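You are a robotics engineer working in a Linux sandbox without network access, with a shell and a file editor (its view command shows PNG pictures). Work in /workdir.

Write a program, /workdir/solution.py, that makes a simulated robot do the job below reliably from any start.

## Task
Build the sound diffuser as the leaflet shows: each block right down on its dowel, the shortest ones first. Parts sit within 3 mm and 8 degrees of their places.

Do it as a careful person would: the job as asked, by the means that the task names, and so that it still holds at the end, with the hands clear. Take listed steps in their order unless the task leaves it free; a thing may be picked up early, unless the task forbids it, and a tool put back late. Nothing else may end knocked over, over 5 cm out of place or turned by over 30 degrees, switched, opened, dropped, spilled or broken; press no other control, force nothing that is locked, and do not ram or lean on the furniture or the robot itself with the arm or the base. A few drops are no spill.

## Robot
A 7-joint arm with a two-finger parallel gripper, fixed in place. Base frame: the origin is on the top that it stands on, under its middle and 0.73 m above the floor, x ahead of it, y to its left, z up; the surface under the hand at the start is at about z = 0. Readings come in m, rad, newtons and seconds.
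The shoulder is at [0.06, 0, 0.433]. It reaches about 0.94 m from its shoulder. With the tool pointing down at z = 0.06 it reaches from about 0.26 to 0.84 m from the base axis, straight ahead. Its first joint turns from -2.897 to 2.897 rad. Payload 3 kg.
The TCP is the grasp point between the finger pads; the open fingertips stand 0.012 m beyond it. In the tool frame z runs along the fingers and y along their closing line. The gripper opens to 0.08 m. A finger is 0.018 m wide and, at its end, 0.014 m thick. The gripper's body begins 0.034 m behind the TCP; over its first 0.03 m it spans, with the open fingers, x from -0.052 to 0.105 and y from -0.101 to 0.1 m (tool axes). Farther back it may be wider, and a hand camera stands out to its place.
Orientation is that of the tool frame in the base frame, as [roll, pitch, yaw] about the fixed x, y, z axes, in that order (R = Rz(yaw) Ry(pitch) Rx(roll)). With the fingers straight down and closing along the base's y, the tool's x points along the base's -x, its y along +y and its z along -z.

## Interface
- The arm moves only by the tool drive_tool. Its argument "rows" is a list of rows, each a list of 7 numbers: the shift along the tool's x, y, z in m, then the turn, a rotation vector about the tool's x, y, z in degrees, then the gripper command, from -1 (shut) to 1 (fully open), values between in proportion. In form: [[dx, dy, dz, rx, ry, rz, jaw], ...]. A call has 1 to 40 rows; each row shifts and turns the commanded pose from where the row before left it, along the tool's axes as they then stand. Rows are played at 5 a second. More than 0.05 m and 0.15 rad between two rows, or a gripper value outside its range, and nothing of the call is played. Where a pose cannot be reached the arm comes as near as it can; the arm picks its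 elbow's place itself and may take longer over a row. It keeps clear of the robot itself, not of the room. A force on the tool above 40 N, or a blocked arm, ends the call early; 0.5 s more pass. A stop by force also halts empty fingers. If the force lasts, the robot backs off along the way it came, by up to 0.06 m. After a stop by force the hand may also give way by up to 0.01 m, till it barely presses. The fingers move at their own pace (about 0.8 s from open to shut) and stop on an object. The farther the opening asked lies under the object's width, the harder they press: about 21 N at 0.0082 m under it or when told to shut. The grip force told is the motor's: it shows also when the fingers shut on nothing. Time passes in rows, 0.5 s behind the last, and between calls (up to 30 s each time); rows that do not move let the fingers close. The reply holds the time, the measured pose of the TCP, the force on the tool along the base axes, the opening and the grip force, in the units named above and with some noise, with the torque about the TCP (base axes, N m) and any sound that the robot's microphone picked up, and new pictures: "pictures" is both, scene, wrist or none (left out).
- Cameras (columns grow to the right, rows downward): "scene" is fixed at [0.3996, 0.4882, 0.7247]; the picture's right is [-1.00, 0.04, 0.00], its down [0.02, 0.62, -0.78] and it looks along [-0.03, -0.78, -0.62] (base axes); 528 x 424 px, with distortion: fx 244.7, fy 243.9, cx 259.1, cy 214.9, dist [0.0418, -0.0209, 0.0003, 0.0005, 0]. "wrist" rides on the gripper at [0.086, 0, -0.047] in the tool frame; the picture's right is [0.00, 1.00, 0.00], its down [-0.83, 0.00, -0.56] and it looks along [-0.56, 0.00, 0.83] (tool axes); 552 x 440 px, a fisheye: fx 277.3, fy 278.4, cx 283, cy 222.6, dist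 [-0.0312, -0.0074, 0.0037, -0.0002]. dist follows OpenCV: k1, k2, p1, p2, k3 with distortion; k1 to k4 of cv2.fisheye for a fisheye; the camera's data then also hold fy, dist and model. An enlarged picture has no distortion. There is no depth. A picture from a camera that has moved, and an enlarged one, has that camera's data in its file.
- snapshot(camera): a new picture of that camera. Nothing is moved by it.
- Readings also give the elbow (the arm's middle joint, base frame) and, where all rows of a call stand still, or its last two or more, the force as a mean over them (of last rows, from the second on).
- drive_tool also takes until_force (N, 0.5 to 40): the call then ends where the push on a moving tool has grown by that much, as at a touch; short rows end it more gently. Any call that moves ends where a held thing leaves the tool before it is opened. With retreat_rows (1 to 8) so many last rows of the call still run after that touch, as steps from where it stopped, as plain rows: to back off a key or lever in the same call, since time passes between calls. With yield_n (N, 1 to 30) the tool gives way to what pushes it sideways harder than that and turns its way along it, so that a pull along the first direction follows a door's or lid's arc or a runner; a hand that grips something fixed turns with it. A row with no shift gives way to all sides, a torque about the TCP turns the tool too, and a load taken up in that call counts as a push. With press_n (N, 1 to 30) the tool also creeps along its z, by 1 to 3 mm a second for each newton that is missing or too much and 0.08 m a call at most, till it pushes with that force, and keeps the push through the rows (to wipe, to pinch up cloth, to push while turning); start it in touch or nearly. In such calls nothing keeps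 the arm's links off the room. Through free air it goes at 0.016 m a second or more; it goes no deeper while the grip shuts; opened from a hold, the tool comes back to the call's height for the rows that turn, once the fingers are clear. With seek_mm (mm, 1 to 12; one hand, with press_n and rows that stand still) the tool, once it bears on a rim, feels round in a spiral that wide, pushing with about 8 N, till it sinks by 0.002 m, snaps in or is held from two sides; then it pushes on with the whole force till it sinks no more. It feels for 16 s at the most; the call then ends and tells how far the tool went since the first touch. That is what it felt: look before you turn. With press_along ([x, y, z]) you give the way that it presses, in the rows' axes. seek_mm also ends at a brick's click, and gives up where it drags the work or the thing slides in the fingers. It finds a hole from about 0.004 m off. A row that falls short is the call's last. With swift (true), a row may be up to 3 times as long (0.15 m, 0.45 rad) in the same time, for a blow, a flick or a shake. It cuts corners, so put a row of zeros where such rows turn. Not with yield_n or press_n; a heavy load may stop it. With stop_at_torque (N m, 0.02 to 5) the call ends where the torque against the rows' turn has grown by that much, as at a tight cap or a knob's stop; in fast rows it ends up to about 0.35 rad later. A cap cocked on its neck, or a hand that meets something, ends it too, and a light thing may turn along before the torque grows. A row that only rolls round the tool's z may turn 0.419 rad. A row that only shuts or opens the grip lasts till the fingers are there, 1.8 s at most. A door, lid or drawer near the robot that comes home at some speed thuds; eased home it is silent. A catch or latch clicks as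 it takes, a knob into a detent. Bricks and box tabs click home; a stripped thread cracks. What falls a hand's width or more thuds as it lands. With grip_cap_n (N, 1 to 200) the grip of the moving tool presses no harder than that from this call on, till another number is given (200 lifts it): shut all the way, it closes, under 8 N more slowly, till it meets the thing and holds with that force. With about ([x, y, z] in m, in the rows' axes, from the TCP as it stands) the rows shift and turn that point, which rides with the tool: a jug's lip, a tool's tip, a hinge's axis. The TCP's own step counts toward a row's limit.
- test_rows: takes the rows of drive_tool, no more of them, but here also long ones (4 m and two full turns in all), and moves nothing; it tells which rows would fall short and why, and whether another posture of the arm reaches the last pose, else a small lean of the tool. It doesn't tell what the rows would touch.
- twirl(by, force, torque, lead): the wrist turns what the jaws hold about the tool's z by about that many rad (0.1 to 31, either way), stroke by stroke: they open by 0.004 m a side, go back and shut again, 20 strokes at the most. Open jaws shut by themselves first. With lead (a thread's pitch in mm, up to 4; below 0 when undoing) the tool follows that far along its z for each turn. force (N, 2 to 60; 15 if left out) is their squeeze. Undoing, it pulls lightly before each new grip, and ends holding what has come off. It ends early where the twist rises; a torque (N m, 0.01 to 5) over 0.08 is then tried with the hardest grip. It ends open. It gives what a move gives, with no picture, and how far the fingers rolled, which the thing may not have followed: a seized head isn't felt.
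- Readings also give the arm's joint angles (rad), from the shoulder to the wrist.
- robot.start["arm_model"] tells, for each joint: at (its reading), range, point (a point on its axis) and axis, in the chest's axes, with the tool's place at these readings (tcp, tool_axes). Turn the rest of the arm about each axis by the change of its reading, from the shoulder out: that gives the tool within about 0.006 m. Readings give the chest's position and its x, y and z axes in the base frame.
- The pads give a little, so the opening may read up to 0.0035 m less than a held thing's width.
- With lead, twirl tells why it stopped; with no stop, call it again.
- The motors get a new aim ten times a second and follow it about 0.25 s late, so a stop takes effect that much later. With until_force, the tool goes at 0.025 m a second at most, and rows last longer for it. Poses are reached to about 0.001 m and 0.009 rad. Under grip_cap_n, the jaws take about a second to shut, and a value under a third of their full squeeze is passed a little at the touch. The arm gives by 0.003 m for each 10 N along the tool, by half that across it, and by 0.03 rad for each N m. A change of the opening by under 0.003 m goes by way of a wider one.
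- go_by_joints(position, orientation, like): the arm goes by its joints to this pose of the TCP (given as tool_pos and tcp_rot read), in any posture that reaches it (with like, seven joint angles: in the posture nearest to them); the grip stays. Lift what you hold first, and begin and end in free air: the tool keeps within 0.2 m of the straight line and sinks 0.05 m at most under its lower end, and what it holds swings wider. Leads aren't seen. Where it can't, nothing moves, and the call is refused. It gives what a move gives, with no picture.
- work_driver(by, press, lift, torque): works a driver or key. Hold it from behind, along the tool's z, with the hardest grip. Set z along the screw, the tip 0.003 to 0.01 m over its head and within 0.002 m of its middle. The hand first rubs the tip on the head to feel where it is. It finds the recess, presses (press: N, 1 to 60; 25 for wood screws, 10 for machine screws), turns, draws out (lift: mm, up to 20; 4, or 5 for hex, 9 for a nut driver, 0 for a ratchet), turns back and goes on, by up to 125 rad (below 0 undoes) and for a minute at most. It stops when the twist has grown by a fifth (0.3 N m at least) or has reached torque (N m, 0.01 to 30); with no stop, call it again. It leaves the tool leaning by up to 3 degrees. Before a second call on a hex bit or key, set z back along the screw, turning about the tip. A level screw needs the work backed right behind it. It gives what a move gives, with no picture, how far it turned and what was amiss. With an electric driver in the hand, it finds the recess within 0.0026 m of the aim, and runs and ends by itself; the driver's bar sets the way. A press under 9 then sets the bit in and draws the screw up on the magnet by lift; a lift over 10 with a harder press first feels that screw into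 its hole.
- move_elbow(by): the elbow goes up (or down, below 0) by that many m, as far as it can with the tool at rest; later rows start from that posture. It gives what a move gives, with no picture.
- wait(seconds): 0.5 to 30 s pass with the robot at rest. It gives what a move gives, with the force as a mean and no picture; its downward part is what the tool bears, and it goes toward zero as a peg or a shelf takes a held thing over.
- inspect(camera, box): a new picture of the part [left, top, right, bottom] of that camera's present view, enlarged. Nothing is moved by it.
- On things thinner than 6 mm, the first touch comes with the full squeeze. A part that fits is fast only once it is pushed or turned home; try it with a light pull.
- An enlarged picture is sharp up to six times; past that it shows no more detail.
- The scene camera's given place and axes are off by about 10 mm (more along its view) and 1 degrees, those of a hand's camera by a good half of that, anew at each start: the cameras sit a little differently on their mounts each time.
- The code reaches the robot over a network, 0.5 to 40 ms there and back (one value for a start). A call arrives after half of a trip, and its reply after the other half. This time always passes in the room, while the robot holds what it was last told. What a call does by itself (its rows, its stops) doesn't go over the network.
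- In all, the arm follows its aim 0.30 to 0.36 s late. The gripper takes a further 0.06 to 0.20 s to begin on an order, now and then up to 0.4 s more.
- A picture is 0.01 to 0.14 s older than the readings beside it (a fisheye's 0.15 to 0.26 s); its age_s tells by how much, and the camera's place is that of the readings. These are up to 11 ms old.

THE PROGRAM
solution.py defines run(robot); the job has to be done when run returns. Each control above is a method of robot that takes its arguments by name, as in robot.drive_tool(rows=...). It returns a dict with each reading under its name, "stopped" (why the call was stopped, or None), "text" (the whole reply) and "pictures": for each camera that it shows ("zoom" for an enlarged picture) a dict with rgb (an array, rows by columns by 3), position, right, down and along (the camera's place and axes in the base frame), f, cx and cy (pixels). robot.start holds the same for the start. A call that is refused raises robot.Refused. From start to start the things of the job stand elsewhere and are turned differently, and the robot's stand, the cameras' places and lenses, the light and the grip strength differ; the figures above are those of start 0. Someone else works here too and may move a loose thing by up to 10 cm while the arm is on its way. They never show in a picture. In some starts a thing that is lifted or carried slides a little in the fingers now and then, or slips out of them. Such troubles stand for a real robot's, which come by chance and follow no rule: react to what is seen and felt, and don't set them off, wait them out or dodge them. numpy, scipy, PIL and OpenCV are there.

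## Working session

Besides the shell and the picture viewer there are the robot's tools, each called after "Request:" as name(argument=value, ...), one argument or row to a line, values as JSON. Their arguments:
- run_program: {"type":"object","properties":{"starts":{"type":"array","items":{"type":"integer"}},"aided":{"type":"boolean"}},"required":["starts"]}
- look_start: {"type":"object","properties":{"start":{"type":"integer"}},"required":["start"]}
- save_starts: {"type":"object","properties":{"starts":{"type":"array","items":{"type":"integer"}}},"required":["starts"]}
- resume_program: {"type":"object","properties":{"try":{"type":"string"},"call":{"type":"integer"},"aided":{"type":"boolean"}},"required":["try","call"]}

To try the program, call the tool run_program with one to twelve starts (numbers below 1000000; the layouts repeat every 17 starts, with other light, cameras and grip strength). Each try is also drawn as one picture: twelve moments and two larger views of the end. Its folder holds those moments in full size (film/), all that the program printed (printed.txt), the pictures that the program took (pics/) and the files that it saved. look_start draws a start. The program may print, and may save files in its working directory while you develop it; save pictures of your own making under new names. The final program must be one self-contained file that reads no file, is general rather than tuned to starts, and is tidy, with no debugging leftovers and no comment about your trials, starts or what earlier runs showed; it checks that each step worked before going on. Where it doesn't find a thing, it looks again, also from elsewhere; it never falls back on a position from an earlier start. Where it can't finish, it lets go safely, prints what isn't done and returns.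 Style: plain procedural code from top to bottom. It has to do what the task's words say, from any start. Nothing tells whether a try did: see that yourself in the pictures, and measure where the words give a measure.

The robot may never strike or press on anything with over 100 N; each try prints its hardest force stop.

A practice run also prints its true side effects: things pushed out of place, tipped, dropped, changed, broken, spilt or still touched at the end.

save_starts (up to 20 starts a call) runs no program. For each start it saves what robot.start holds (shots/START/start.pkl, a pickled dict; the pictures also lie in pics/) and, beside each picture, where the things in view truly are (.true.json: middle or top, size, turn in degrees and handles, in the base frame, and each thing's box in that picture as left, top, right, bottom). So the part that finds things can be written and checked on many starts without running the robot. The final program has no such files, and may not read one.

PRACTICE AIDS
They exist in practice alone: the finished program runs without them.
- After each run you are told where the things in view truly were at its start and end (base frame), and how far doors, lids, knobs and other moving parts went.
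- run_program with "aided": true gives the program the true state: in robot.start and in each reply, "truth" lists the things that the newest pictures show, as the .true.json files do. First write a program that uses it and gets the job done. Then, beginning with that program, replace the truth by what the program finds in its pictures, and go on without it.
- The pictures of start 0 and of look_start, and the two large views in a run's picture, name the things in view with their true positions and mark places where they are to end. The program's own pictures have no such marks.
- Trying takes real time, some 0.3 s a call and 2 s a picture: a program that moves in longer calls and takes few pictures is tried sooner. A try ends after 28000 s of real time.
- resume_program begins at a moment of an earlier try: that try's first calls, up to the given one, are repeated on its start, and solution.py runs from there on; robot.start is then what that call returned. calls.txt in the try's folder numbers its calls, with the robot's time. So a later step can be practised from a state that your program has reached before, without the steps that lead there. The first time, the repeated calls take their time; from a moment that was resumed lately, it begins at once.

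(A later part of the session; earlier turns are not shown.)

```bash
cd /workdir && cat src/p6.py
```

```text
# ---------------------------------------------------------------- moving

def act(name, **arguments):
    """One call to the robot. Keeps the readings and the held thing's pose up to date; returns why it stopped early."""
    try:
        S["reading"] = getattr(S["robot"], name)(**arguments)
    except S["robot"].Refused as refusal:
        raise Refusal(f"the robot refused a move: {refusal}")
    held = S["held"]
    if held:
        p, R = tool_pose()
        if S["reading"]["gripper_width"] < min(held["width"], SIDE) - 0.012:
            S.update(held=None, doubt=(held["p"] + p) / 2, things=apart_from(held))
            del held["in hand"]
            raise Trouble(f"the {held['kind']} part slipped out of the fingers")
        held["p"], held["R"] = p + R @ held["in hand"][0], R @ held["in hand"][1]
    return S["reading"]["stopped"]


def set_jaw(opening):
    S["jaw"] = float(np.clip(opening / 0.04 - 1, -1, 1))
    act("drive_tool", rows=[[0, 0, 0, 0, 0, 0, S["jaw"]]] * 3)


def glide(p, R, pace=0.012, guard=None):
    """Straight to a pose, by so many metres a row; with a guard in newtons, it ends at a touch and says so."""
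    here, axes = tool_pose()
    spin = Rotation.from_matrix(axes.T @ R).as_rotvec()
    count = max(int(np.ceil(max(np.linalg.norm(p - here) / pace, np.linalg.norm(spin) / (8 * pace)))), 1)
    rows = [[*((p - here) @ axes @ turn(spin * index / count) / count), *np.degrees(spin / count), S["jaw"]]
            for index in range(count)]
    rows = np.array(rows + [[0, 0, 0, 0, 0, 0, S["jaw"]]]).tolist()
    for first in range(0, len(rows), 40):
        if act("drive_tool", rows=rows[first:first + 40], **({"until_force": guard} if guard else {})):
            return True
    return False


def slide(p, R, pace=0.005, guard=5):
    """A guarded straight move that is not meant to touch anything."""
    if glide(p, R, pace, guard):
        S["doubt"] = p
        raise Trouble("the hand met something on its way")


def lift(height):
    p, R = tool_pose()
    glide(p + Z * height, R)


def swing(q):
    p, R, _, _ = forward(q[None])
    if act("go_by_joints", position=p[0].tolist(), orientation=Rotation.from_matrix(R[0]).as_euler("xyz").tolist(),
           like=q.tolist()):
        S["doubt"] = tool_pose()[0]
        raise Trouble("the arm met something on its way")


def follow(way, stride):
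    """Goes through some postures in moves no longer than a stride; says whether the robot made them all."""
    for before, after in zip(way, way[1:]):
        for q in np.linspace(before, after, 2 + int(np.abs(after - before) @ JOINT_REACH / stride))[1:]:
            try:
                swing(q)
            except Refusal:
                S["refused"] = np.vstack([S["refused"], q]) if stride < 1 else S["refused"]
                return False
    return True


def travel(goals):
    """Goes to the first of some postures that a clear route leads to, gently with a load, and returns its number."""
    stride = 0.15 if S["held"] else 10
    for index, goal in enumerate(goals[:4]):
        for _ in range(4):
            now = np.array(S["reading"]["joint angles"])
            way = None if (from_refused(goal[None]) < 0.02).any() else route(now, goal)
            if way is None:
                break
            if follow([now, *way], stride):
                return index
            stride = 0.15
    raise Trouble("no clear route was found")


def look():
    act("wait", seconds=0.5)
    return make_view(S["robot"].snapshot(camera="wrist")["pictures"]["wrist"], S["reading"])


def look_at(target, towards, distance, side, lowest):
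    """A view of a point from a given side, as a list that is empty if there is no way to get one."""
    postures = plan_view_pose(target, towards, distance, side, lowest)
    if len(postures) == 0:
        return []
    travel(postures)
    return [look()]


def take_hold(thing, width, slack=0.005):
    set_jaw(0)
    if abs(S["reading"]["gripper_width"] - width) > slack:
        set_jaw(max(width, S["reading"]["gripper_width"]) + 0.008)
        S.update(doubt=thing["p"], things=apart_from(thing))
        raise Trouble(f"the fingers did not close on the {thing['kind']} part")
    thing.update({"in hand": pose_in_hand(thing, *tool_pose()), "width": width})
    S["held"] = thing


def let_go(spare):
    held, S["held"] = S["held"], None
    del held["in hand"]
    set_jaw(held["width"] + spare)


# ---------------------------------------------------------------- looking over the work

def ring_posture(angle):
    """A posture close to the robot and high over the desk, with the camera looking down and outwards."""
    p, R = around(np.array([angle]), 0.24, 0.28), leaning(np.array([angle]), 0.35, 0)
    return inverse(p, R, plain_posture(p, R))[0][0]


def first_sweep():
    """Draws the hand in, and takes views from a ring of poses round the robot, beginning at the nearer end."""
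    p, _ = tool_pose()
    start, ring = bearing(p), np.radians([-115, -85, -60, -35, -10, 15, 45])
    ring += S["random"].uniform(-0.2, 0.2, len(ring)) * (S["setbacks"] > 0)
    glide(around(start, 0.24, max(p[2], 0.3)), leaning(start, 0.35, 0), 0.015)
    ring = ring if start < ring.mean() else ring[::-1]
    for angle in np.linspace(start, ring[0], int(abs(ring[0] - start) / 0.8) + 1, endpoint=False)[1:]:
        swing(ring_posture(angle))
    views = []
    for angle in ring:
        swing(ring_posture(angle))
        views.append(look())
    return views


def board_views():
    """Views from above along the board, with the camera on the side away from the robot."""
    p, R = S["jig"]
    along = R[:, 0] * np.sign(R[:, 0] @ (p - tool_pose()[0]))
    views = []
    for offset in (-0.3, -0.17, 0, 0.17, 0.3):
        place = p + along * offset + Z * 0.05
        outward = unit((place - S["pivot"]) * [1, 1, 0])
        views += look_at(place, Z + 0.2 * outward, 0.26, outward, 0.2)
    return views


def first_survey():
    """Finds the plate, the leaflet and the blocks, and learns how the camera sits on the hand."""
    views = first_sweep()
    measure_grey(views)
    plate, dot = find_plate(views, BOARD[2], {})
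    S["dot"] = dot
    fit(views, [plate], [], (10, 4), FLAT[:2], True, match_dot)
    fit(views, [plate], [], (4, 3, 2), FLAT, True)
    leaflet, S["pattern"], S["dot"] = find_leaflet(views)
    align_plate(plate, dot)
    S.update(jig=find_jig(views, plate), plate=plate, things=[plate, leaflet])
    S["desk"] = find_desk(views)
    views += board_views()
    fit(views, [plate], [], (10, 4), FLAT[:2], True, match_dot)
    fit(views, [plate], [], (4, 3, 2), FLAT, True)
    for kind in sorted(HEIGHT, key=HEIGHT.get, reverse=True):
        find_standing(views, kind, 0.4)
    fit(views, S["things"], S["things"], (3, 2), FLAT, True)
    S["jig"] = find_jig(views, plate)
    S["desk"] = find_desk(views)
    S["surveyed"] = True
    S["doubt"] = plate["p"] if any(map(missing, HEIGHT)) else None


def verdict(views, block, least=15):
    """True where the views show a block in its place, False where they show that it is not there, else None."""
    trial = dict(block)
    fit(views, [trial], apart_from(block), (3, 2), FLAT * 0.1)
    if trial["seen"] < least or 0.27 < trial["agrees"] < 0.42:
        return None
    return trial["agrees"] >= 0.42


def refit(views, block):
    """Fits a block to close views of it; says whether they show it."""
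    trial = dict(block)
    fit(views, [trial], apart_from(block), (8, 5, 3, 2))
    found = trial["seen"] >= 15 and trial["agrees"] > 0.5 and colour_match(views, trial, apart_from(block))[0] > 0.6
    if found:
        block.update(trial)
    return found


def forget(block):
    S["things"] = apart_from(block)
    S["built"].pop(block.get("cell"), None)
    S["doubt"] = block["p"]


def refresh(view, wanted=None):
    """Measures the wanted block anew, and checks that the loose blocks near the hand are still in their places."""
    p, _ = tool_pose()
    if wanted and not refit([view], wanted):
        seen = verdict([view], wanted)
        if seen is False:
            forget(wanted)
        elif not seen and not S["setbacks"]:
            S["doubt"] = wanted["p"]
    for block in loose_blocks():
        if block is not wanted and np.linalg.norm(block["p"] - p) < 0.2 and not S["setbacks"]:
            if verdict([view], block) is False and colour_match([view], block, S["things"])[0] < 0.6:
                forget(block)
    if S["doubt"] is not None:
        raise Trouble("a block is no longer where it was")


def fit_held(view):
    """Measures how the held block sits between the fingers, where it may have slid or swung."""
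    held = S["held"]
    p, R = tool_pose()
    ways = np.diag([0.004, 0.0005, 0.004, 0.01, 0.1, 0.1 if held["width"] > SIDE else 0.01]) @ np.kron(np.eye(2), R.T)
    trials = []
    for slid, swung in [(0, 0), (0.008, 0), (0, 0.2), (0, -0.2), (0.008, 0.25), (0.008, -0.25), (0, 0.5), (0, -0.5)]:
        spin = turn(R[:, 1] * swung)
        trials.append(dict(held, p=p + spin @ (held["p"] - p) - Z * slid, R=spin @ held["R"]))
        fit([view], trials[-1:], [], (24, 12, 8, 4, 3, 2, 2) if len(trials) > 1 else (4, 3, 2, 2), ways)
        if trials[-1]["agrees"] > 0.75:
            break
    best = max(trials, key=lambda trial: trial["agrees"])
    if best["agrees"] > 0.4:
        held.update(p=best["p"], R=best["R"])
        held["in hand"] = pose_in_hand(held, p, R)


def settle_built():
    for block in S["things"]:
        if "cell" in block:
            block["p"], block["R"] = seat_poses(block["cell"])[0]


def fit_plate(views, reaches=(8, 5, 3, 2, 2), calibrate=False):
    """Measures the plate anew, with the blocks built on it, in close views."""
    plate = S["plate"]
    trial = dict(plate)
    fit(views, [trial], S["things"], reaches, FLAT if levelled(plate, (0, BOARD[2])) else FREE, calibrate, match_work)
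    if trial["seen"] >= 20 and trial["agrees"] < 0.3:
        S["doubt"] = plate["p"]
        raise Trouble("the plate is no longer where it was")
    if trial["seen"] >= 20:
        plate.update(trial)
        settle_built()


def refind_plate(views):
    """Searches the views for the plate, on the desk, on the jig or on top of other things."""
    plate, trials = S["plate"], []
    for level in (0, BOARD[2], STOP_TOP, 0.04, 0.064):
        try:
            trial, dot = find_plate(views, level, S["built"])
            align_plate(trial, S["dot"] if S["built"] else dot)
        except Trouble:
            continue
        fit(views, [trial], S["things"], (10, 8, 6, 4, 3, 2), FREE, False, match_work)
        trials.append(trial)
    best = max(trials, key=lambda trial: trial["agrees"] * (trial["seen"] > 60), default=None)
    if best and best["agrees"] > 0.45 and best["seen"] > 60:
        plate.update(levelled(best, (0, BOARD[2])) or best)
        S["things"] = [plate, *apart_from(plate)]
        settle_built()


def adopt_if_seated(block):
    """Counts a block as built if it sits on a free dowel of its colour."""
    for cell, kind in S["pattern"].items():
        if kind == block["kind"] and cell not in S["built"]:
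            for p, R in seat_poses(cell):
                if np.linalg.norm(p - block["p"]) < 0.0025 and np.linalg.norm(turn_between(R, block["R"])) < 0.09:
                    block["cell"], S["built"][cell] = cell, kind


def find_missing(views):
    """Looks for the blocks that are unaccounted for: on their dowels, standing, or fallen."""
    for cell, kind in S["pattern"].items():
        if missing(kind) and cell not in S["built"] and is_known(S["plate"]):
            guess = dict(zip(("p", "R"), seat_poses(cell)[0]), kind=kind)
            fit(views, [guess], S["things"], (3, 2), FLAT * 0.1)
            if is_block(views, guess, S["things"], 0.5):
                S["things"].append(guess)
    for search in (find_standing, find_fallen):
        for kind in sorted(HEIGHT, key=HEIGHT.get, reverse=True):
            if missing(kind):
                search(views, kind, 0.55)


def take_stock(views, place):
    """Checks the parts against some views of a place, and looks in them for those that are missing."""
    plate = S["plate"]
    near = [thing for thing in S["things"] if np.linalg.norm((thing["p"] - place)[:2]) < 0.22]
    try:
        if any(thing is plate for thing in near):
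            fit_plate(views)
    except Trouble:
        S["things"] = apart_from(plate)
    if not is_known(plate):
        refind_plate(views)
    find_missing(views)
    gone = [block for block in near if block["kind"] in HEIGHT and "cell" not in block
            and not refit(views, block) and verdict(views, block) is False]
    for block in gone:
        forget(block)
    if gone:
        find_missing(views)
    for block in loose_blocks():
        if "hole unseen" in block:
            find_hole(views, block)
        adopt_if_seated(block)
    settle_built()


def views_round(place):
    """Three views of a place from above, from different sides."""
    outward = unit((place - S["pivot"]) * [1, 1, 0])
    views, start = [], S["random"].uniform(0, 2 * np.pi)
    for angle in start + np.arange(3) * 2 * np.pi / 3:
        side = turn(Z * angle) @ outward
        views += look_at(place * [1, 1, 0] + Z * 0.04, Z + 0.5 * side, 0.24, side, 0.17)
    return views


def look_over():
    """Looks round the place where something went wrong, then farther afield, till all parts are found again."""
    p, R = S["jig"]
    place = S["doubt"]
    farther = [S["plate"]["p"], *(p + R[:, 0] * offset for offset in (-0.4, -0.2, 0, 0.2, 0.4))]
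    for target in [place, place, *sorted(farther, key=lambda target: np.linalg.norm(target - place))]:
        views = views_round(target)
        if len(views) > 1:
            take_stock(views, target)
        if len(S["things"]) == len(S["pattern"]) + 2:
            break
    if not is_known(S["plate"]):
        raise Trouble("the plate cannot be found")
    S["doubt"] = None


def examine(block):
    """Looks at the ends of a fallen block, to learn which of them has the hole."""
    for end in sorted([block["R"][:, 2], -block["R"][:, 2]], key=lambda end: -end[2]):
        if "hole unseen" in block and end[2] > -0.3:
            face = block["p"] + end * (HEIGHT[block["kind"]] / 2 + 0.004)
            find_hole(look_at(face, end + 0.9 * Z, 0.17, end, 0.06), block)


# ---------------------------------------------------------------- the steps of the job

def plate_needs_moving():
    """Whether the plate lies askew, or where something hangs over the blocks' places."""
    plate, reach = S["plate"], PLATE_SIDE / 2 + 0.01
    room_needed = box([-reach, -reach, 0.005], [reach, reach, max(HEIGHT.values()) + 0.05])[None]
    fixed = np.concatenate([room(), *(bulk(thing) for thing in S["things"] if thing["kind"] == "leaflet")])
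    hemmed_in = clearance(room_needed, plate["p"][None], plate["R"][None], fixed)[0] < 0
    return not S["built"] and (hemmed_in or levelled(plate, [0]) is None)


def lift_plate():
    """Takes the plate by two dowels, and brings it out from under the robot's stand."""
    plate = S["plate"]
    q, path = plan_plate_exit(plate)
    in_hand = pose_in_hand(plate, *path[1])
    set_jaw(0.078)
    travel([q])
    view = look()
    fit_plate([view], (5, 3, 2))
    refresh(view)
    p, R = tool_for(in_hand, plate["p"], plate["R"])
    slide(p + Z * 0.02, R)
    slide(p, R, 0.002, 3)
    take_hold(plate, PITCH * 2 ** 0.5 + DOWEL_WIDTH)
    way = [(p, R), path[2], path[5], path[-1]]
    glide(*way[1], 0.004)
    for done in (2, 3):
        if glide(*way[done], 0.004, 5):
            for pose in way[done - 1::-1]:
                glide(*pose, 0.002, 8)
            let_go(0.014)
            raise Trouble("the plate met something on its way out")


def lay_plate():
    """Lays the held plate on the open desk, square with the jig."""
    site, level = building_site(S["plate"]), S["jig"][1]
    set_down([(site, level @ turn(Z * quarter * np.pi / 2)) for quarter in range(4)])


def calibrate_at_plate():
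    """Looks at the plate from all four sides, which shows exactly how the camera sits and where the plate lies."""
    plate = S["plate"]
    views = []
    start = tool_pose()[1][:, 0] * [1, 1, 0]
    for quarter in range(4):
        side = unit(turn(Z * quarter * np.pi / 2) @ start)
        views += look_at(plate["p"], Z + 0.4 * side, 0.15 + 0.06 * (quarter % 2), side, 0.05)
    fit(views, [plate], [], (10, 4), FLAT[:2], False, match_dot)
    fit_plate(views, (10, 6, 4, 3, 2, 2), True)
    S["calibrated"] = True


def hover(goals):
    """Brings the held thing over one of some goal poses; returns that pose and a view from there."""
    held = S["held"]
    for _ in range(3):
        landings = plan_landing(held, held["in hand"], held["width"], goals)
        index = landings[travel([q for _, q, _ in landings])][0]
        view, p, R = look(), held["p"], held["R"]
        if held["kind"] in HEIGHT:
            fit_held(view)
        if np.linalg.norm(held["p"] - p) < 0.004 and np.linalg.norm(turn_between(held["R"], R)) < 0.07:
            return index, view
    raise Trouble(f"the {held['kind']} part keeps shifting in the fingers")


def set_down(goals):
    """Stands the held thing on the desk in one of some poses, lets go and draws back."""
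    held = S["held"]
    goal = goals[hover(goals)[0]]
    p, R = tool_for(held["in hand"], *goal)
    if not glide(p + Z * 0.01, R, 0.003, 3):
        glide(p - Z * 0.008, R, 0.0008, 2)
    let_go(0.014)
    held["p"], held["R"] = np.r_[held["p"][:2], goal[0][2]], goal[1]
    lift(0.05)


def pick(plan):
    """Comes to a block, looks once more, grips it and takes it out into the open."""
    block, way = plan["block"], unit(plan["back"])
    set_jaw(plan["opening"])
    travel([plan["q"]])
    view, axis = look(), block["R"][:, 2]
    refresh(view, block)
    find_hole([view], block)
    if block["R"][:, 2] @ axis < 0:
        raise Trouble("the block's hole is at its other end")
    p, R = tool_for(plan["in hand"], block["p"], block["R"])
    if stroke_clearance(hand_boxes(plan["opening"]), p[None], R[None], obstacles(), way)[0] < 0.0005:
        raise Trouble("the fingers have no room at the block")
    slide(p + way * 0.028, R)
    slide(p, R, 0.003, 3)
    take_hold(block, plan["width"], plan["width"] - 0.028 if plan["rough"] else 0.005)
    glide(p + plan["back"], R)


def seat_poses(cell):
    plate = S["plate"]
    p = plate["p"] + plate["R"] @ (cell_place(cell) + Z * HEIGHT[S["pattern"][cell]] / 2)
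    return [(p, plate["R"] @ turn(Z * quarter * np.pi / 2)) for quarter in range(4)]


def first_contact(cell):
    """How high over its seat a block meets its neighbours or its dowel."""
    return max([DOWEL_HEIGHT] + [HEIGHT[kind] for other, kind in S["built"].items()
                                 if np.abs(np.subtract(other, cell)).max() == 1])


# Where to aim, about the dowel, at one try after another.
SEARCH = np.array([(0, 0), (0, 0), (1, 0), (-1, 0), (0, 1), (0, -1)]) * 0.0015


def lower_into_place(p, R, entry):
    """Lowers the hand to a pose in short moves, each correcting the last; says whether it got there.

    A block that lands on the end of its dowel is pressed lightly, and then made to feel round for the hole."""
    stages = np.linspace(entry, DOWEL_HEIGHT, 1 + int(np.ceil((entry - DOWEL_HEIGHT) / 0.013))) + 0.002
    for height, pace in [(entry + 0.007, 0.005), *((stage, 0.002) for stage in stages), (-0.005, 0.001)]:
        if glide(p + Z * height, R, pace, 8):
            break
    for search in ({}, {"seek_mm": 3}):
        if not 0.003 < tool_pose()[0][2] - p[2] < DOWEL_HEIGHT + 0.003:
            break
        act("drive_tool", rows=[[0, 0, 0, 0, 0, 0, S["jaw"]]] * 8, press_n=10, press_along=(-Z @ R).tolist(), **search)
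        if tool_pose()[0][2] - p[2] > 0.003:
            glide(np.r_[tool_pose()[0][:2], p[2] - 0.005], R, 0.001, 6)
    return tool_pose()[0][2] - p[2] <= 0.003


def seat(cell):
    """Sets the held block on its dowel, lets go, and looks whether it sits there."""
    block, entry = S["held"], first_contact(cell)
    quarter, view = hover(seat_poses(cell))
    for shift in SEARCH:
        fit_plate([view])
        p, R = tool_for(block["in hand"], *seat_poses(cell)[quarter])
        if lower_into_place(p + S["plate"]["R"][:, :2] @ shift, R, entry):
            break
        lift(max(p[2] + entry + 0.012 - tool_pose()[0][2], 0.005))
        view = look()
        fit_held(view)
    else:
        raise Trouble(f"the {block['kind']} block would not go on to its dowel")
    let_go(0.005)
    lift(0.045)
    block["p"], block["R"] = seat_poses(cell)[0]
    views = [look()]
    fit_plate(views)
    block["p"], block["R"] = seat_poses(cell)[0]
    if refit(views, block) or verdict(views, block) is not False:
        adopt_if_seated(block)
    if cell not in S["built"]:
        forget(block)
        raise Trouble(f"the {block['kind']} block does not sit on its dowel")
    settle_built()


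def next_cell():
    todo = [cell for cell in S["pattern"] if cell not in S["built"]]
    return min(todo, key=lambda cell: HEIGHT[S["pattern"][cell]], default=None)


def is_in_the_way(block):
    """Whether a loose block lies on the plate or close beside it."""
    reach = PLATE_SIDE / 2 + 0.015
    column = placed(box([-reach, -reach, -0.02], [reach, reach, 0.3])[None], S["plate"]["p"], S["plate"]["R"])
    return gaps(column, solid(block))[0] < 0


def put_aside():
    """Sets the held block down on the open desk: upright if it can be done, else lying."""
    held = S["held"]
    for poses in (standing_poses, lying_poses, unchanged_poses):
        for spot in parking_spots(held):
            goals = poses(held, spot)
            if goals and plan_landing(held, held["in hand"], held["width"], goals):
                return set_down(goals)
    raise Trouble("the block cannot be set down")


def move_aside(blocks, rough=False):
    """Takes one of some blocks to the open desk, where it is easier to grip; says whether that could be done."""
    blocks = [block for block in blocks if rough or plan_picks(block, [(block["p"] + Z, block["R"])])]
    spots = [parking_spots(block) for block in blocks]
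    for poses in [unchanged_poses] if rough else [standing_poses, lying_poses]:
        for rank in range(3):
            plan = best_pick([(block, poses(block, places[rank])) for block, places in zip(blocks, spots)
                              if rank < len(places) and (poses is not lying_poses or block["R"][2, 2] < 0.9)], rough)
            if plan:
                pick(plan)
                set_down(plan["goals"])
                S["doubt"] = plan["block"]["p"] if rough else None
                return True
    return False


def build_step(cell):
    """Takes a block to its dowel; failing that, to the open desk for a better grip; or else clears a neighbour."""
    kind = S["pattern"][cell]
    blocks = [block for block in loose_blocks() if is_in_the_way(block)]
    blocks = blocks or [block for block in loose_blocks() if block["kind"] == kind]
    if not blocks:
        S["doubt"] = S["plate"]["p"]
        raise Trouble(f"a {kind} block is missing")
    for block in blocks:
        examine(block)
    plan = best_pick([(block, seat_poses(cell)) for block in blocks
                      if block["kind"] == kind and "hole unseen" not in block])
    nearby = [other for other in loose_blocks() if not any(other is block for block in blocks)
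              and any(np.linalg.norm(other["p"] - block["p"]) < 0.11 for block in blocks)]
    if plan:
        pick(plan)
        seat(cell)
    elif not (move_aside(blocks) or move_aside(nearby) or move_aside(blocks, rough=True)):
        raise Trouble("no block can be gripped")


def is_complete():
    """Looks the finished work over from three sides."""
    views = views_round(S["plate"]["p"])
    fit_plate(views)
    for block in [thing for thing in S["things"] if "cell" in thing]:
        if verdict(views, block, 30) is False and not refit(views, dict(block)):
            forget(block)
    return next_cell() is None


def back_off():
    """Draws the hand straight up from whatever it was doing, as far as there is room."""
    p, R = tool_pose()
    if S["surveyed"]:
        parts = placed(load_boxes(), p, R)
        lowest = (parts[:, 0, 2] - (np.abs(parts[:, 1:4, 2]) * parts[:, 4]).sum(1)).min()
        heights = np.arange(0, 0.16 - lowest, 0.005)
        spaces = clearance(load_boxes(), p + np.outer(heights, Z), np.tile(R, (len(heights), 1, 1)), room(), 0.003)
        free = np.minimum.accumulate(spaces >= spaces[:1] - 0.001)
        if free.sum() > 1:
            glide(p + Z * heights[free][-1], R, 0.005, 10)


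def next_step():
    """Does whatever is due next; returns True once the diffuser is complete."""
    if not S["surveyed"]:
        first_survey()
    elif S["held"] is S["plate"]:
        lay_plate()
    elif S["held"]:
        put_aside()
    elif S["doubt"] is not None:
        look_over()
    elif plate_needs_moving():
        lift_plate()
    elif not S["calibrated"]:
        calibrate_at_plate()
    elif next_cell():
        build_step(next_cell())
    else:
        return is_complete()
    return False


def give_up():
    """Lowers whatever is held on to the nearest free part of the desk, draws the hand clear and says what is left."""
    try:
        back_off()
        if S["held"]:
            spots, (p, R) = desk_spots(), tool_pose()
            free = (from_desk_edge(spots) > 0.06) & (elbow_room(spots, 0.015, S["held"]) > 0.07)
            spot = spots[(np.linalg.norm(spots - p, axis=1) - free).argmin()]
            glide(spot + Z * p[2], R, 0.005, 5)
            if from_desk_edge(tool_pose()[0]) > 0 and glide(tool_pose()[0] * [1, 1, 0], R, 0.003, 3):
                let_go(0.014)
                back_off()
    except Trouble as trouble:
        print(f"Setback: {trouble}.")
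    left = [kind for cell, kind in S["pattern"].items() if cell not in S["built"]]
    counts = ", ".join(f"{left.count(kind)} {kind}" for kind in HEIGHT if kind in left)
    print(f"Not done: {counts or 'the'} blocks are not known to sit on their dowels.")


def build():
    """Takes one step after another, recovering from setbacks while there is progress; says whether the job is done."""
    troubled, most_built, steps_left = False, 0, PATIENCE
    while steps_left > 0:
        steps_left -= 1
        try:
            if troubled:
                troubled = False
                back_off()
            if next_step():
                travel([ring_posture(bearing(tool_pose()[0]))])
                return True
        except (Trouble, ValueError) as trouble:
            print(f"Setback: {trouble}.")
            S["setbacks"] += 1
            troubled = True
        if len(S["built"]) > most_built:
            most_built, steps_left, S["setbacks"] = len(S["built"]), PATIENCE, 0
    return False


def run(robot):
    S.clear()
    S.update(robot=robot, reading=robot.start, jaw=1.0, held=None, things=[], pattern={}, built={}, mount=np.zeros(6),
             random=np.random.default_rng(0), refused=np.zeros((0, 7)), doubt=None, surveyed=False, calibrated=False,
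             setbacks=0)
    learn_arm(robot.start)
    learn_camera(robot.start)
    if build():
        print("Done: every block sits on its dowel.")
    else:
        give_up()
```

```bash
cd /workdir && cat src/p2.py src/devtail.py dev.py
```

```text
# ---------------------------------------------------------------- the hand camera

def tool_pose(reading=None):
    reading = reading or S["reading"]
    return np.array(reading["tool_pos"]), Rotation.from_euler("xyz", reading["tcp_rot"]).as_matrix()


def learn_camera(start):
    """Where the camera is said to sit in the tool frame."""
    picture, (p, R) = start["pictures"]["wrist"], tool_pose(start)
    axes = Rotation.from_matrix([picture["right"], picture["down"], picture["along"]]).as_matrix()
    S["camera"] = (np.array(picture["position"]) - p) @ R, axes @ R


def make_view(picture, reading):
    rgb, (p, R) = np.asarray(picture["rgb"], np.float32), tool_pose(reading)
    return {"rgb": rgb, "light": (rgb / 255) ** 2.2, "smooth": cv2.GaussianBlur(rgb, (0, 0), 0.7),
            "place": p + R @ S["camera"][0], "axes": S["camera"][1] @ R.T, "dist": picture["dist"],
            "focal": np.array([picture["f"], picture["fy"]]), "middle": np.array([picture["cx"], picture["cy"]]),
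            "hand": placed(hand_boxes(reading["gripper_width"])[:5], p, R)}


def camera_pose(view):
    """The camera's place and axes, corrected for how it really sits on its mount."""
    return view["place"] + S["mount"][:3] @ view["axes"], turn(-S["mount"][3:]) @ view["axes"]


def project(view, points):
    eye, axes = camera_pose(view)
    local = (points - eye) @ axes.T
    radius = np.hypot(local[..., 0], local[..., 1]) + 1e-12
    angle = np.arctan2(radius, local[..., 2])
    bent = angle * np.polyval([*view["dist"][::-1], 1], np.minimum(angle, 1.5) ** 2)
    return local[..., :2] * (bent / radius)[..., None] * view["focal"] + view["middle"]


def in_picture(view, pixels):
    size = np.array(view["rgb"].shape[1::-1])
    return ((pixels > 6) & (pixels < size - 7)).all(-1) & (np.linalg.norm(pixels / size - 0.5, axis=-1) < 0.56)


def sample(image, pixels):
    """Values of an image between its pixels; pixels has two leading axes."""
    return cv2.remap(image, pixels.astype(np.float32), None, cv2.INTER_LINEAR, borderMode=cv2.BORDER_REPLICATE)


def shades(view, things, skip=None):
    """Everything that can hide a point in this view."""
    others = [grown(solid(thing), 0.0012) for thing in things if thing is not skip]
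    hand = grown(view["hand"], -0.001 if skip and "in hand" in skip else 0.003)
    return np.concatenate([hand, grown(STAND[:2], 0.004), *others])


# ---------------------------------------------------------------- fitting things to their edges

def outline(thing, eye):
    """A thing's edge points in base axes, about its origin; for the plate also the sides of its free dowels."""
    edges = edge_points(thing["kind"], S.get("dot")) @ thing["R"].T
    if thing["kind"] != "plate":
        return edges
    up, sides = thing["R"][:, 2], []
    for cell in np.ndindex(4, 4):
        if cell != S["dot"] and cell not in S["built"]:
            foot = thing["R"] @ cell_place(cell)
            aside = unit(np.cross(up, eye - thing["p"] - foot)) * DOWEL_WIDTH / 2
            sides += [[foot + sign * aside + up * height, up, up, up] for sign in (1, -1) for height in (0.004, 0.008)]
    return np.concatenate([edges, np.reshape(sides, (-1, 4, 3))])


@lru_cache
def edge_points(kind, dot):
    """Points on a thing's edges: place, direction, and the normals of the two faces that meet there."""
    middle, half = body_boxes(kind)[0, [0, 4]]
    rows = []
    if kind == "leaflet":
        middle, half = np.zeros(3), np.array([MAP_SIDE, MAP_SIDE, 0]) / 2
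    if kind in HEIGHT:
        half = half - BEVEL
    for along in range(3):
        first, second = np.eye(3)[[(along + 1) % 3, (along + 2) % 3]]
        count = int(half[along] / 0.003)
        for a, b in ((1, 1), (1, -1), (-1, 1), (-1, -1)):
            for step in (np.arange(count) - (count - 1) / 2) * 0.0055:
                point = middle + half * (a * first + b * second) + step * np.eye(3)[along]
                rows.append([point, np.eye(3)[along], a * first, b * second])
    if kind == "plate":
        for angle in np.linspace(0, 2 * np.pi, 32, endpoint=False):
            out = turn(Z * angle)
            rows.append([cell_place(dot) + DOT_RADIUS * out[:, 0], out[:, 1], Z, Z])
    return np.array(rows)


def match_edges(view, thing, things, reach):
    """For each edge point in sight: its place, the pixels it moves per metre, its miss in pixels, a weight.

    With a long reach only a block's silhouette counts, where its colour ends."""
    eye, _ = camera_pose(view)
    edges = outline(thing, eye)
    points = edges[:, 0] + thing["p"]
    facing = np.einsum("nij,nj->ni", edges[:, 2:], unit(eye - points))
    pixels = project(view, points)
    by_colour = reach >= 8 and thing["kind"] in HEIGHT
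    keep = (facing.max(1) > 0.12) & in_picture(view, pixels) & (facing.min(1) < (0.05 if by_colour else 2))
    if keep.sum() >= 4:
        keep[keep] = ~crosses(eye, points[keep], shades(view, things, thing))
    if keep.sum() < 4:
        return np.zeros((0, 8))
    points, pixels, edges, facing = points[keep], pixels[keep], edges[keep], facing[keep]
    slopes = (project(view, points[:, None] + np.eye(3) * 1e-5) - pixels[:, None]) / 1e-5
    along = unit(np.einsum("ni,nij->nj", edges[:, 1], slopes))
    across = along[:, ::-1] * [1, -1]
    across *= np.sign(((pixels - project(view, thing["p"])) * across).sum(1, keepdims=True))
    pace = 1.0 if by_colour else 0.5
    steps = np.arange(-reach - 3 * pace, reach + 3.1 * pace, pace)
    line = pixels[:, None] + steps[:, None] * across[:, None]
    image = colour_shares(view)[thing["kind"]] if by_colour else view["light"]
    profile = sum(sample(image, line + side * along[:, None]) for side in (-1.5, -0.5, 0.5, 1.5)) / 4
    if by_colour:
        change, level = (profile[:, :-3] - profile[:, 3:]).clip(0), 2.0
    else:
        change = np.linalg.norm(profile[:, 3:] - profile[:, :-3], axis=-1)
        level = 0.012 + (profile[:, 3:] + profile[:, :-3]).mean(-1)[:, 1:-1]
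    steps = (steps[3:] + steps[:-3])[1:-1] / 2
    before, here, after = change[:, :-2], change[:, 1:-1], change[:, 2:]
    merit = here / level * (here >= before) * (here > after) * np.exp(-0.7 * (steps / reach) ** 2)
    best = np.arange(len(points)), merit.argmax(1)
    bend = np.minimum(before[best] + after[best] - 2 * here[best], -1e-6)
    miss = steps[best[1]] + pace * np.clip(0.5 * (before[best] - after[best]) / bend, -0.5, 0.5)
    weight = np.clip(merit[best] / 0.25, 0, 1) ** 2 * (0.3 + 0.7 * (np.abs(facing).min(1) > 0.12))
    return np.column_stack([points, np.einsum("nij,nj->ni", slopes, across), miss, weight])


def built_on(plate):
    """The built blocks, where they would be with the plate in a given pose."""
    return [{"kind": kind, "p": plate["p"] + plate["R"] @ (cell_place(cell) + Z * HEIGHT[kind] / 2), "R": plate["R"]}
            for cell, kind in S["built"].items()]


def match_work(view, plate, things, reach):
    """Like match_edges, for the plate and the blocks built on it as one body."""
    parts = [plate, *built_on(plate)]
    things = [thing for thing in things if thing["kind"] != "plate" and "cell" not in thing] + parts
    return np.concatenate([match_edges(view, part, things, reach) for part in parts])


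def match_dot(view, plate, things, reach):
    """Like match_edges, for the middle of the plate's white dot, which is found from far off."""
    middle = plate["p"] + plate["R"] @ cell_place(S["dot"])
    steps = np.arange(-45, 46) * 0.001
    points = middle + np.dstack([*np.meshgrid(steps, steps), np.zeros((91, 91))])
    pixels = project(view, points)
    rim = points[30:61:5, 30:61:5]
    if not in_picture(view, pixels[45, 45]) or crosses(camera_pose(view)[0], rim, shades(view, things, plate)).any():
        return np.zeros((0, 8))
    disc = np.hypot(*np.meshgrid(steps[25:66], steps[25:66])) < DOT_RADIUS
    likeness = cv2.matchTemplate(sample(view["rgb"], pixels).min(-1), np.float32(disc), cv2.TM_CCOEFF_NORMED)
    _, best, _, (column, row) = cv2.minMaxLoc(likeness)
    here = project(view, middle)
    slopes = (project(view, middle + np.eye(3) * 1e-5) - here).T / 1e-5
    return np.column_stack([[middle] * 2, slopes, pixels[row + 20, column + 20] - here, [3.0 * (best > 0.75)] * 2])


# The ways in which a thing may be shifted and turned by a fit, each scaled by how far it is likely to be off.
FREE = np.diag([0.01, 0.01, 0.01, 0.3, 0.3, 0.3])
FLAT = FREE[[0, 1, 5]]


def fit(views, movers, things, reaches=(4, 3, 2, 2), ways=FLAT, calibrate=False, match=match_edges):
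    """Shifts the movers, and with calibrate also the camera on its mount, till edges and pictures agree."""
    starts = 6 + len(ways) * np.arange(len(movers) + 1)
    spread = np.array([0.005] * 3 + [0.01] * 3)
    for reach in reaches:
        slopes, misses, weights, owners = [], [], [], []
        for view in views:
            eye, axes = camera_pose(view)
            for index, thing in enumerate(movers):
                found = match(view, thing, things, reach)
                points, slope = found[:, :3], found[:, 3:6]
                rows = np.zeros((len(found), starts[-1]))
                twist = np.hstack([slope, np.cross(points - thing["p"], slope)])
                rows[:, starts[index]:starts[index + 1]] = twist @ ways.T
                if calibrate:
                    rows[:, :6] = -np.hstack([slope @ axes.T, np.cross(points - eye, slope) @ axes.T]) * spread
                slopes.append(rows)
                misses.append(found[:, 6])
                weights.append(found[:, 7])
                owners.append(np.full(len(found), index))
        slopes, misses, weights, owners = (np.concatenate(part) for part in (slopes, misses, weights, owners))
        change, pull = np.zeros(starts[-1]), np.zeros(starts[-1])
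        pull[:6] = -S["mount"] / spread * calibrate
        for scale in np.geomspace(reach, max(reach / 5, 0.4), 6):
            trust = weights / (1 + ((misses - slopes @ change) / scale) ** 2) ** 2
            normal = slopes.T @ (slopes * trust[:, None]) + np.eye(starts[-1])
            change = np.linalg.solve(normal, slopes.T @ (trust * misses) + pull)
        S["mount"] = S["mount"] + change[:6] * spread
        for index, thing in enumerate(movers):
            twist = change[starts[index]:starts[index + 1]] @ ways
            thing["p"], thing["R"] = thing["p"] + twist[:3], turn(twist[3:]) @ thing["R"]
            mine = owners == index
            close = np.abs(misses - slopes @ change)[mine] < 0.8
            thing["seen"] = int(mine.sum())
            thing["agrees"] = float((close * np.sqrt(weights[mine])).sum() / max(mine.sum(), 1))


# ---- development logging
import pickle as _pk, time as _tm, copy as _cp, traceback as _tb
np.set_printoptions(precision=2,suppress=True,linewidth=220)
_L=[]; _last={}
import json as _js, builtins as _bi
_cfg=_js.load(open('/workdir/cfg.json')); _out=open('dev.txt','w')
def print(*a): _bi.print(*a,file=_out,flush=True)
class _Stop(Exception): pass
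def _yaw(R): return np.degrees(np.arctan2(R[1,0],R[0,0]))
def _err(t):
    name='plate' if t['kind']=='plate' else t['kind']
    c=[x for x in _last.get('truth') or [] if name in x['name']]
    if not c: return ''
    x=min(c,key=lambda x:np.linalg.norm(np.array(x['centre'])-t['p']))
    d=(t['p']-np.array(x['centre']))*1000
    return 'err %s yaw %.1f tilt %s/%.1f'%(np.round(d,1),(_yaw(t['R'])-x.get('yaw',0)+45)%90-45,x.get('tilt'),np.degrees(np.arccos(min(1,abs(t['R'][2,2])))))
class _Robot:
    def __init__(s,r): s.r=r; s.start=r.start; s.Refused=r.Refused; s.n=0; s.pic=0
    def __getattr__(s,name):
        def f(**k):
            s.n+=1
            if S['reading']['t']>_cfg['cap'] or S['setbacks']>_cfg['setbacks']: raise _Stop()
            try: o=getattr(s.r,name)(**k)
            except s.r.Refused as e: print('#%d REFUSED'%s.n,name,e,np.array(S['reading']['joint angles']),np.array(k.get('like',[]))); raise
            if name=='snapshot':
                _last['truth']=o.get('truth'); s.pic+=1
                if len(_L)<190: _L.append(dict(n=s.n,pic={k:(cv2.imencode('.png',v)[1] if k=='rgb' else v) for k,v in o['pictures']['wrist'].items()},reading={k:v for k,v in S['reading'].items() if k!='pictures'},truth=o.get('truth'),S=_cp.deepcopy({k:v for k,v in S.items() if k not in('robot','reading')})))
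            elif name=='test_rows': pass
            else:
                if name=='drive_tool' and not o['stopped'] and ('short' in o['text'] or 'reach' in o['text']): print('  #%d TEXT'%s.n,o['text'][:400])
                ex=[(k,o[k]) for k in o if k not in ('stopped','text','t','tool_pos','tcp_rot','force','mean force','ft_torque','gripper_width','finger_force','joint angles','elbow',"joints allow a turn about the tool's z of",'chest position','chest axes','pictures','truth','stops so far','taken')]
                if o['stopped'] or ex: print('  #%d %s z=%.4f w=%.4f F=%s: %s %s'%(s.n,name,o['tool_pos'][2],o['gripper_width'],o['force'],(o['stopped'] or '').replace('the force on the tool changed by as much as was asked; the commanded pose now lies on the row\'s line, as far along as the tool got','touch')[:150],[e for e in ex if not e[0].startswith('stopped')] or ''))
                if 'press_n' in k: print('  #%d %s z=%.4f'%(s.n,'SEEK' if 'seek_mm' in k else 'PRESS',o['tool_pos'][2]),o['force'],'t=%.1f'%(o['t']-S['reading']['t']),'moved',(np.array(o['tool_pos'])-S['reading']['tool_pos'])*1000)
                if name=='go_by_joints':
                    dq=np.abs(np.array(o['joint angles'])-k['like']).max()
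                    if dq>0.4 and abs(k['like'][1])>0.1: print('  #%d posture off by %.2f'%(s.n,dq),np.array(k['like']),np.array(o['joint angles']))
            return o
        return f
def _wrap(name,before=None,after=None):
    g=globals()[name]
    def f(*a,**k):
        if before: before(*a,**k)
        r=g(*a,**k)
        if after: after(r,*a,**k)
        return r
    globals()[name]=f
def _t(): return '#%d t=%.0f'%(S['robot'].n,S['reading']['t'])
def _pick(pl):
    p,R=tool_for(pl['in hand'],pl['block']['p'],pl['block']['R'])
    print(_t(),'PICK','ROUGH'*pl['rough'],pl['block']['kind'],np.round(pl['block']['p'],3).tolist(),'head %.0f lean %.0f w %.0f/%.0f rise %.2f cost %.1f'%(np.degrees(np.arctan2(R[0,1],-R[1,1])),np.degrees(np.arcsin(R[2,0])),pl['width']*1e3,pl['opening']*1e3,np.linalg.norm(pl['back']),pl['cost']),np.round(pl['q'],1))
_wrap('pick',_pick,lambda r,pl:print('  in hand',pl['block']['in hand'][0]*1000,'w %.4f'%S['reading']['gripper_width']))
_wrap('forget',lambda b:print('  forget',b['kind'],b['p'].round(3).tolist()))
_wrap('find_hole',None,lambda r,v,b:(b['R'][2,2]<0.99 or 'hole unseen' in b) and print('  hole','unseen'*('hole unseen' in b),b['R'][:,2]))
_wrap('take_stock',lambda v,p:_last.update(old=[id(t) for t in S['things']]),lambda r,v,p:print(_t(),'STOCK',len(S['things'])-2,[(t['kind'],t['p'].round(3).tolist(),'up %.2f agrees %.2f'%(t['R'][2,2],t['agrees']),_err(t)) for t in S['things'] if id(t) not in _last['old']]))
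_wrap('take_hold',lambda t,*w:print('  before grip',_err(t),'agrees %.2f'%t.get('agrees',0)))
_wrap('fit_held',None,lambda r,*a:print('  held',S['held']['in hand'][0]*1000,_err(S['held'])))
_wrap('fit_plate',None,lambda r,*a:print('  plate',S['plate']['p'][:2]*1000,'%.2f agrees %.2f of %d'%(_yaw(S['plate']['R']),S['plate']['agrees'],S['plate']['seen']),_err(S['plate'])))
_wrap('seat',lambda c:print(_t(),'SEAT',c))
_wrap('set_down',lambda *a:print(_t(),'SET DOWN',np.round(a[0][0][0],3).tolist()))
_wrap('let_go',lambda *a:print('  let go',_t(),'bottom %.1f'%(1000*(S['held']['p'][2]-HEIGHT.get(S['held']['kind'],2*PLATE_THICK)/2))))
_wrap('first_survey',None,lambda r:print(_t(),'SURVEY',len(S['things'])-2,'blocks; mount',S['mount'][:3]*1000,np.degrees(S['mount'][3:]),'min agrees %.2f'%min(t['agrees'] for t in S['things'])))
_wrap('calibrate_at_plate',None,lambda r:print(_t(),'mount',S['mount'][:3]*1000,np.degrees(S['mount'][3:])))
_wrap('route',None,lambda r,*a,**k:(r is None or len(r)>7) and print('  route',r and len(r)))
_lower=lower_into_place
def _off(r,*a,**k):
    if _last.get('aim'):
        p,R=tool_pose(); d=(p-_last['aim'][0])*1000
        _last['offs'].append('%.0f:%.1f/%.1f'%(d[2],np.linalg.norm(d[:2]),np.degrees(np.linalg.norm(turn_between(R,_last['aim'][1])))))
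_wrap('glide',None,_off)
def lower_into_place(p,R,entry):
    e=_rnd.normal(0,1,3)*[1,1,0]; e=unit(e)*_cfg['aim']
    _last['aim']=(p+e,R); _last['offs']=[]
    try: r=_lower(p+e,R,entry)
    finally: _last['aim']=None
    print('  offs',' '.join(_last['offs']))
    print('  lowered',r,'above %.1f entry %.0f'%(1000*(tool_pose()[0][2]-p[2]),entry*1000),'off',(tool_pose()[0]-p)[:2]*1000); return r
_run=run
def run(robot):
    global _rnd; _rnd=np.random.default_rng(int(abs(sum(robot.start['joint angles']))*1e4)+_cfg.get('seed',0))
    try:
        if _cfg.get('resume'): exec(open('/workdir/'+_cfg['resume']).read(),globals(),{'robot':_Robot(robot)})
        else: _run(_Robot(robot))
    except _Stop: print('CAPPED')
    except Exception: print(_tb.format_exc()[-900:])
    finally: _pk.dump(_L,open('log.pkl','wb')); print('END',_t()); _bi.print('END',_t(),'built',len(S['built']),'cpu %.0f'%_tm.process_time())
import pickle,sys,time
src=''.join(open(f'/workdir/src/{n}.py').read() for n in PARTS)
exec(compile(src,'sol','exec'))
np.set_printoptions(precision=2,suppress=True,linewidth=200)
U_=np.array([1,1,0])/2**.5;N_=np.array([1,-1,0])/2**.5
def save(n,im): cv2.imwrite(n,np.ascontiguousarray(np.clip(im,0,255).astype(np.uint8)[...,::-1]) if im.ndim==3 else np.clip(im,0,255).astype(np.uint8))
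def grid(ims,n):
    ims=list(ims)
    while len(ims)%n: ims.append(ims[0]*0)
    return np.vstack([np.hstack(ims[i:i+n]) for i in range(0,len(ims),n)])
STARTS=(1,2,3,4,7,8,10,13,15,22,23,26)
def survey_data(s):
    d=pickle.load(open(f'/workdir/runs/010_start{s}/survey.pkl','rb'))
    views=[make_view(x['pictures']['wrist'],x) for x in d[1:10]]
    tr={}
    for x in d:
        for t in x['truth']: tr[(t['name'],tuple(t['centre']))]=t
    return views,list(tr.values())
def from_truth(tr):
    out=[]
    for t in tr:
        if 'block' in t['name']: out.append(dict(kind=t['name'].split()[0],p=np.array([*t['centre'][:2],t['foot_top_z'][0]+t['size'][2]/2]),R=turn(Z*np.radians(t['yaw']))))
    return out
def draw(view,things,k=2):
    im=cv2.resize(np.clip(view['rgb'],0,255).astype(np.uint8),None,fx=k,fy=k,interpolation=cv2.INTER_CUBIC)
    for t in things:
        f=match_edges(view,t,things,2)
        if len(f)==0: continue
        for uv,m,w in zip(project(view,f[:,:3]),f[:,6],f[:,7]):
            cv2.circle(im,tuple(np.round(((uv+.5)*k-.5)*8).astype(int)),8,(0,255,0) if abs(m)<.8 and w>.1 else (255,0,255),-1,cv2.LINE_AA,3)
    return im
def yaw(R): return np.degrees(np.arctan2(R[1,0],R[0,0]))
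import copy
def load_log(run):
    L=pickle.load(open(f'/workdir/runs/{run}/log.pkl','rb'))
    return {l['n']:l for l in L}
def at(l):
    S.clear(); S.update(copy.deepcopy(l['S'])); S['reading']=l['reading']; S.setdefault('refused',np.zeros((0,7)))
    return view_of(l)
def view_of(l):
    pic=dict(l['pic']); pic['rgb']=cv2.imdecode(pic['rgb'],1)
    return make_view(pic,l['reading'])
def topmap(extra=(),k=700):
    im=np.full((int(1.5*k),int(1.3*k),3),255,np.uint8)
    f=lambda p:np.int32((np.stack([p[...,0]+0.45,0.75-p[...,1]],-1))*k)
    for s in desk_spots(): cv2.circle(im,tuple(f(s)),1,(150,220,150),-1)
    C=np.stack(np.meshgrid(*[[-1,1]]*3),-1).reshape(-1,3)
    for b in [*obstacles(),*extra]:
        if b[4].max()<1: cv2.polylines(im,[cv2.convexHull(f(b[0]+(C*b[4])@b[1:4]))],True,(0,0,0),1)
    return im,f
```

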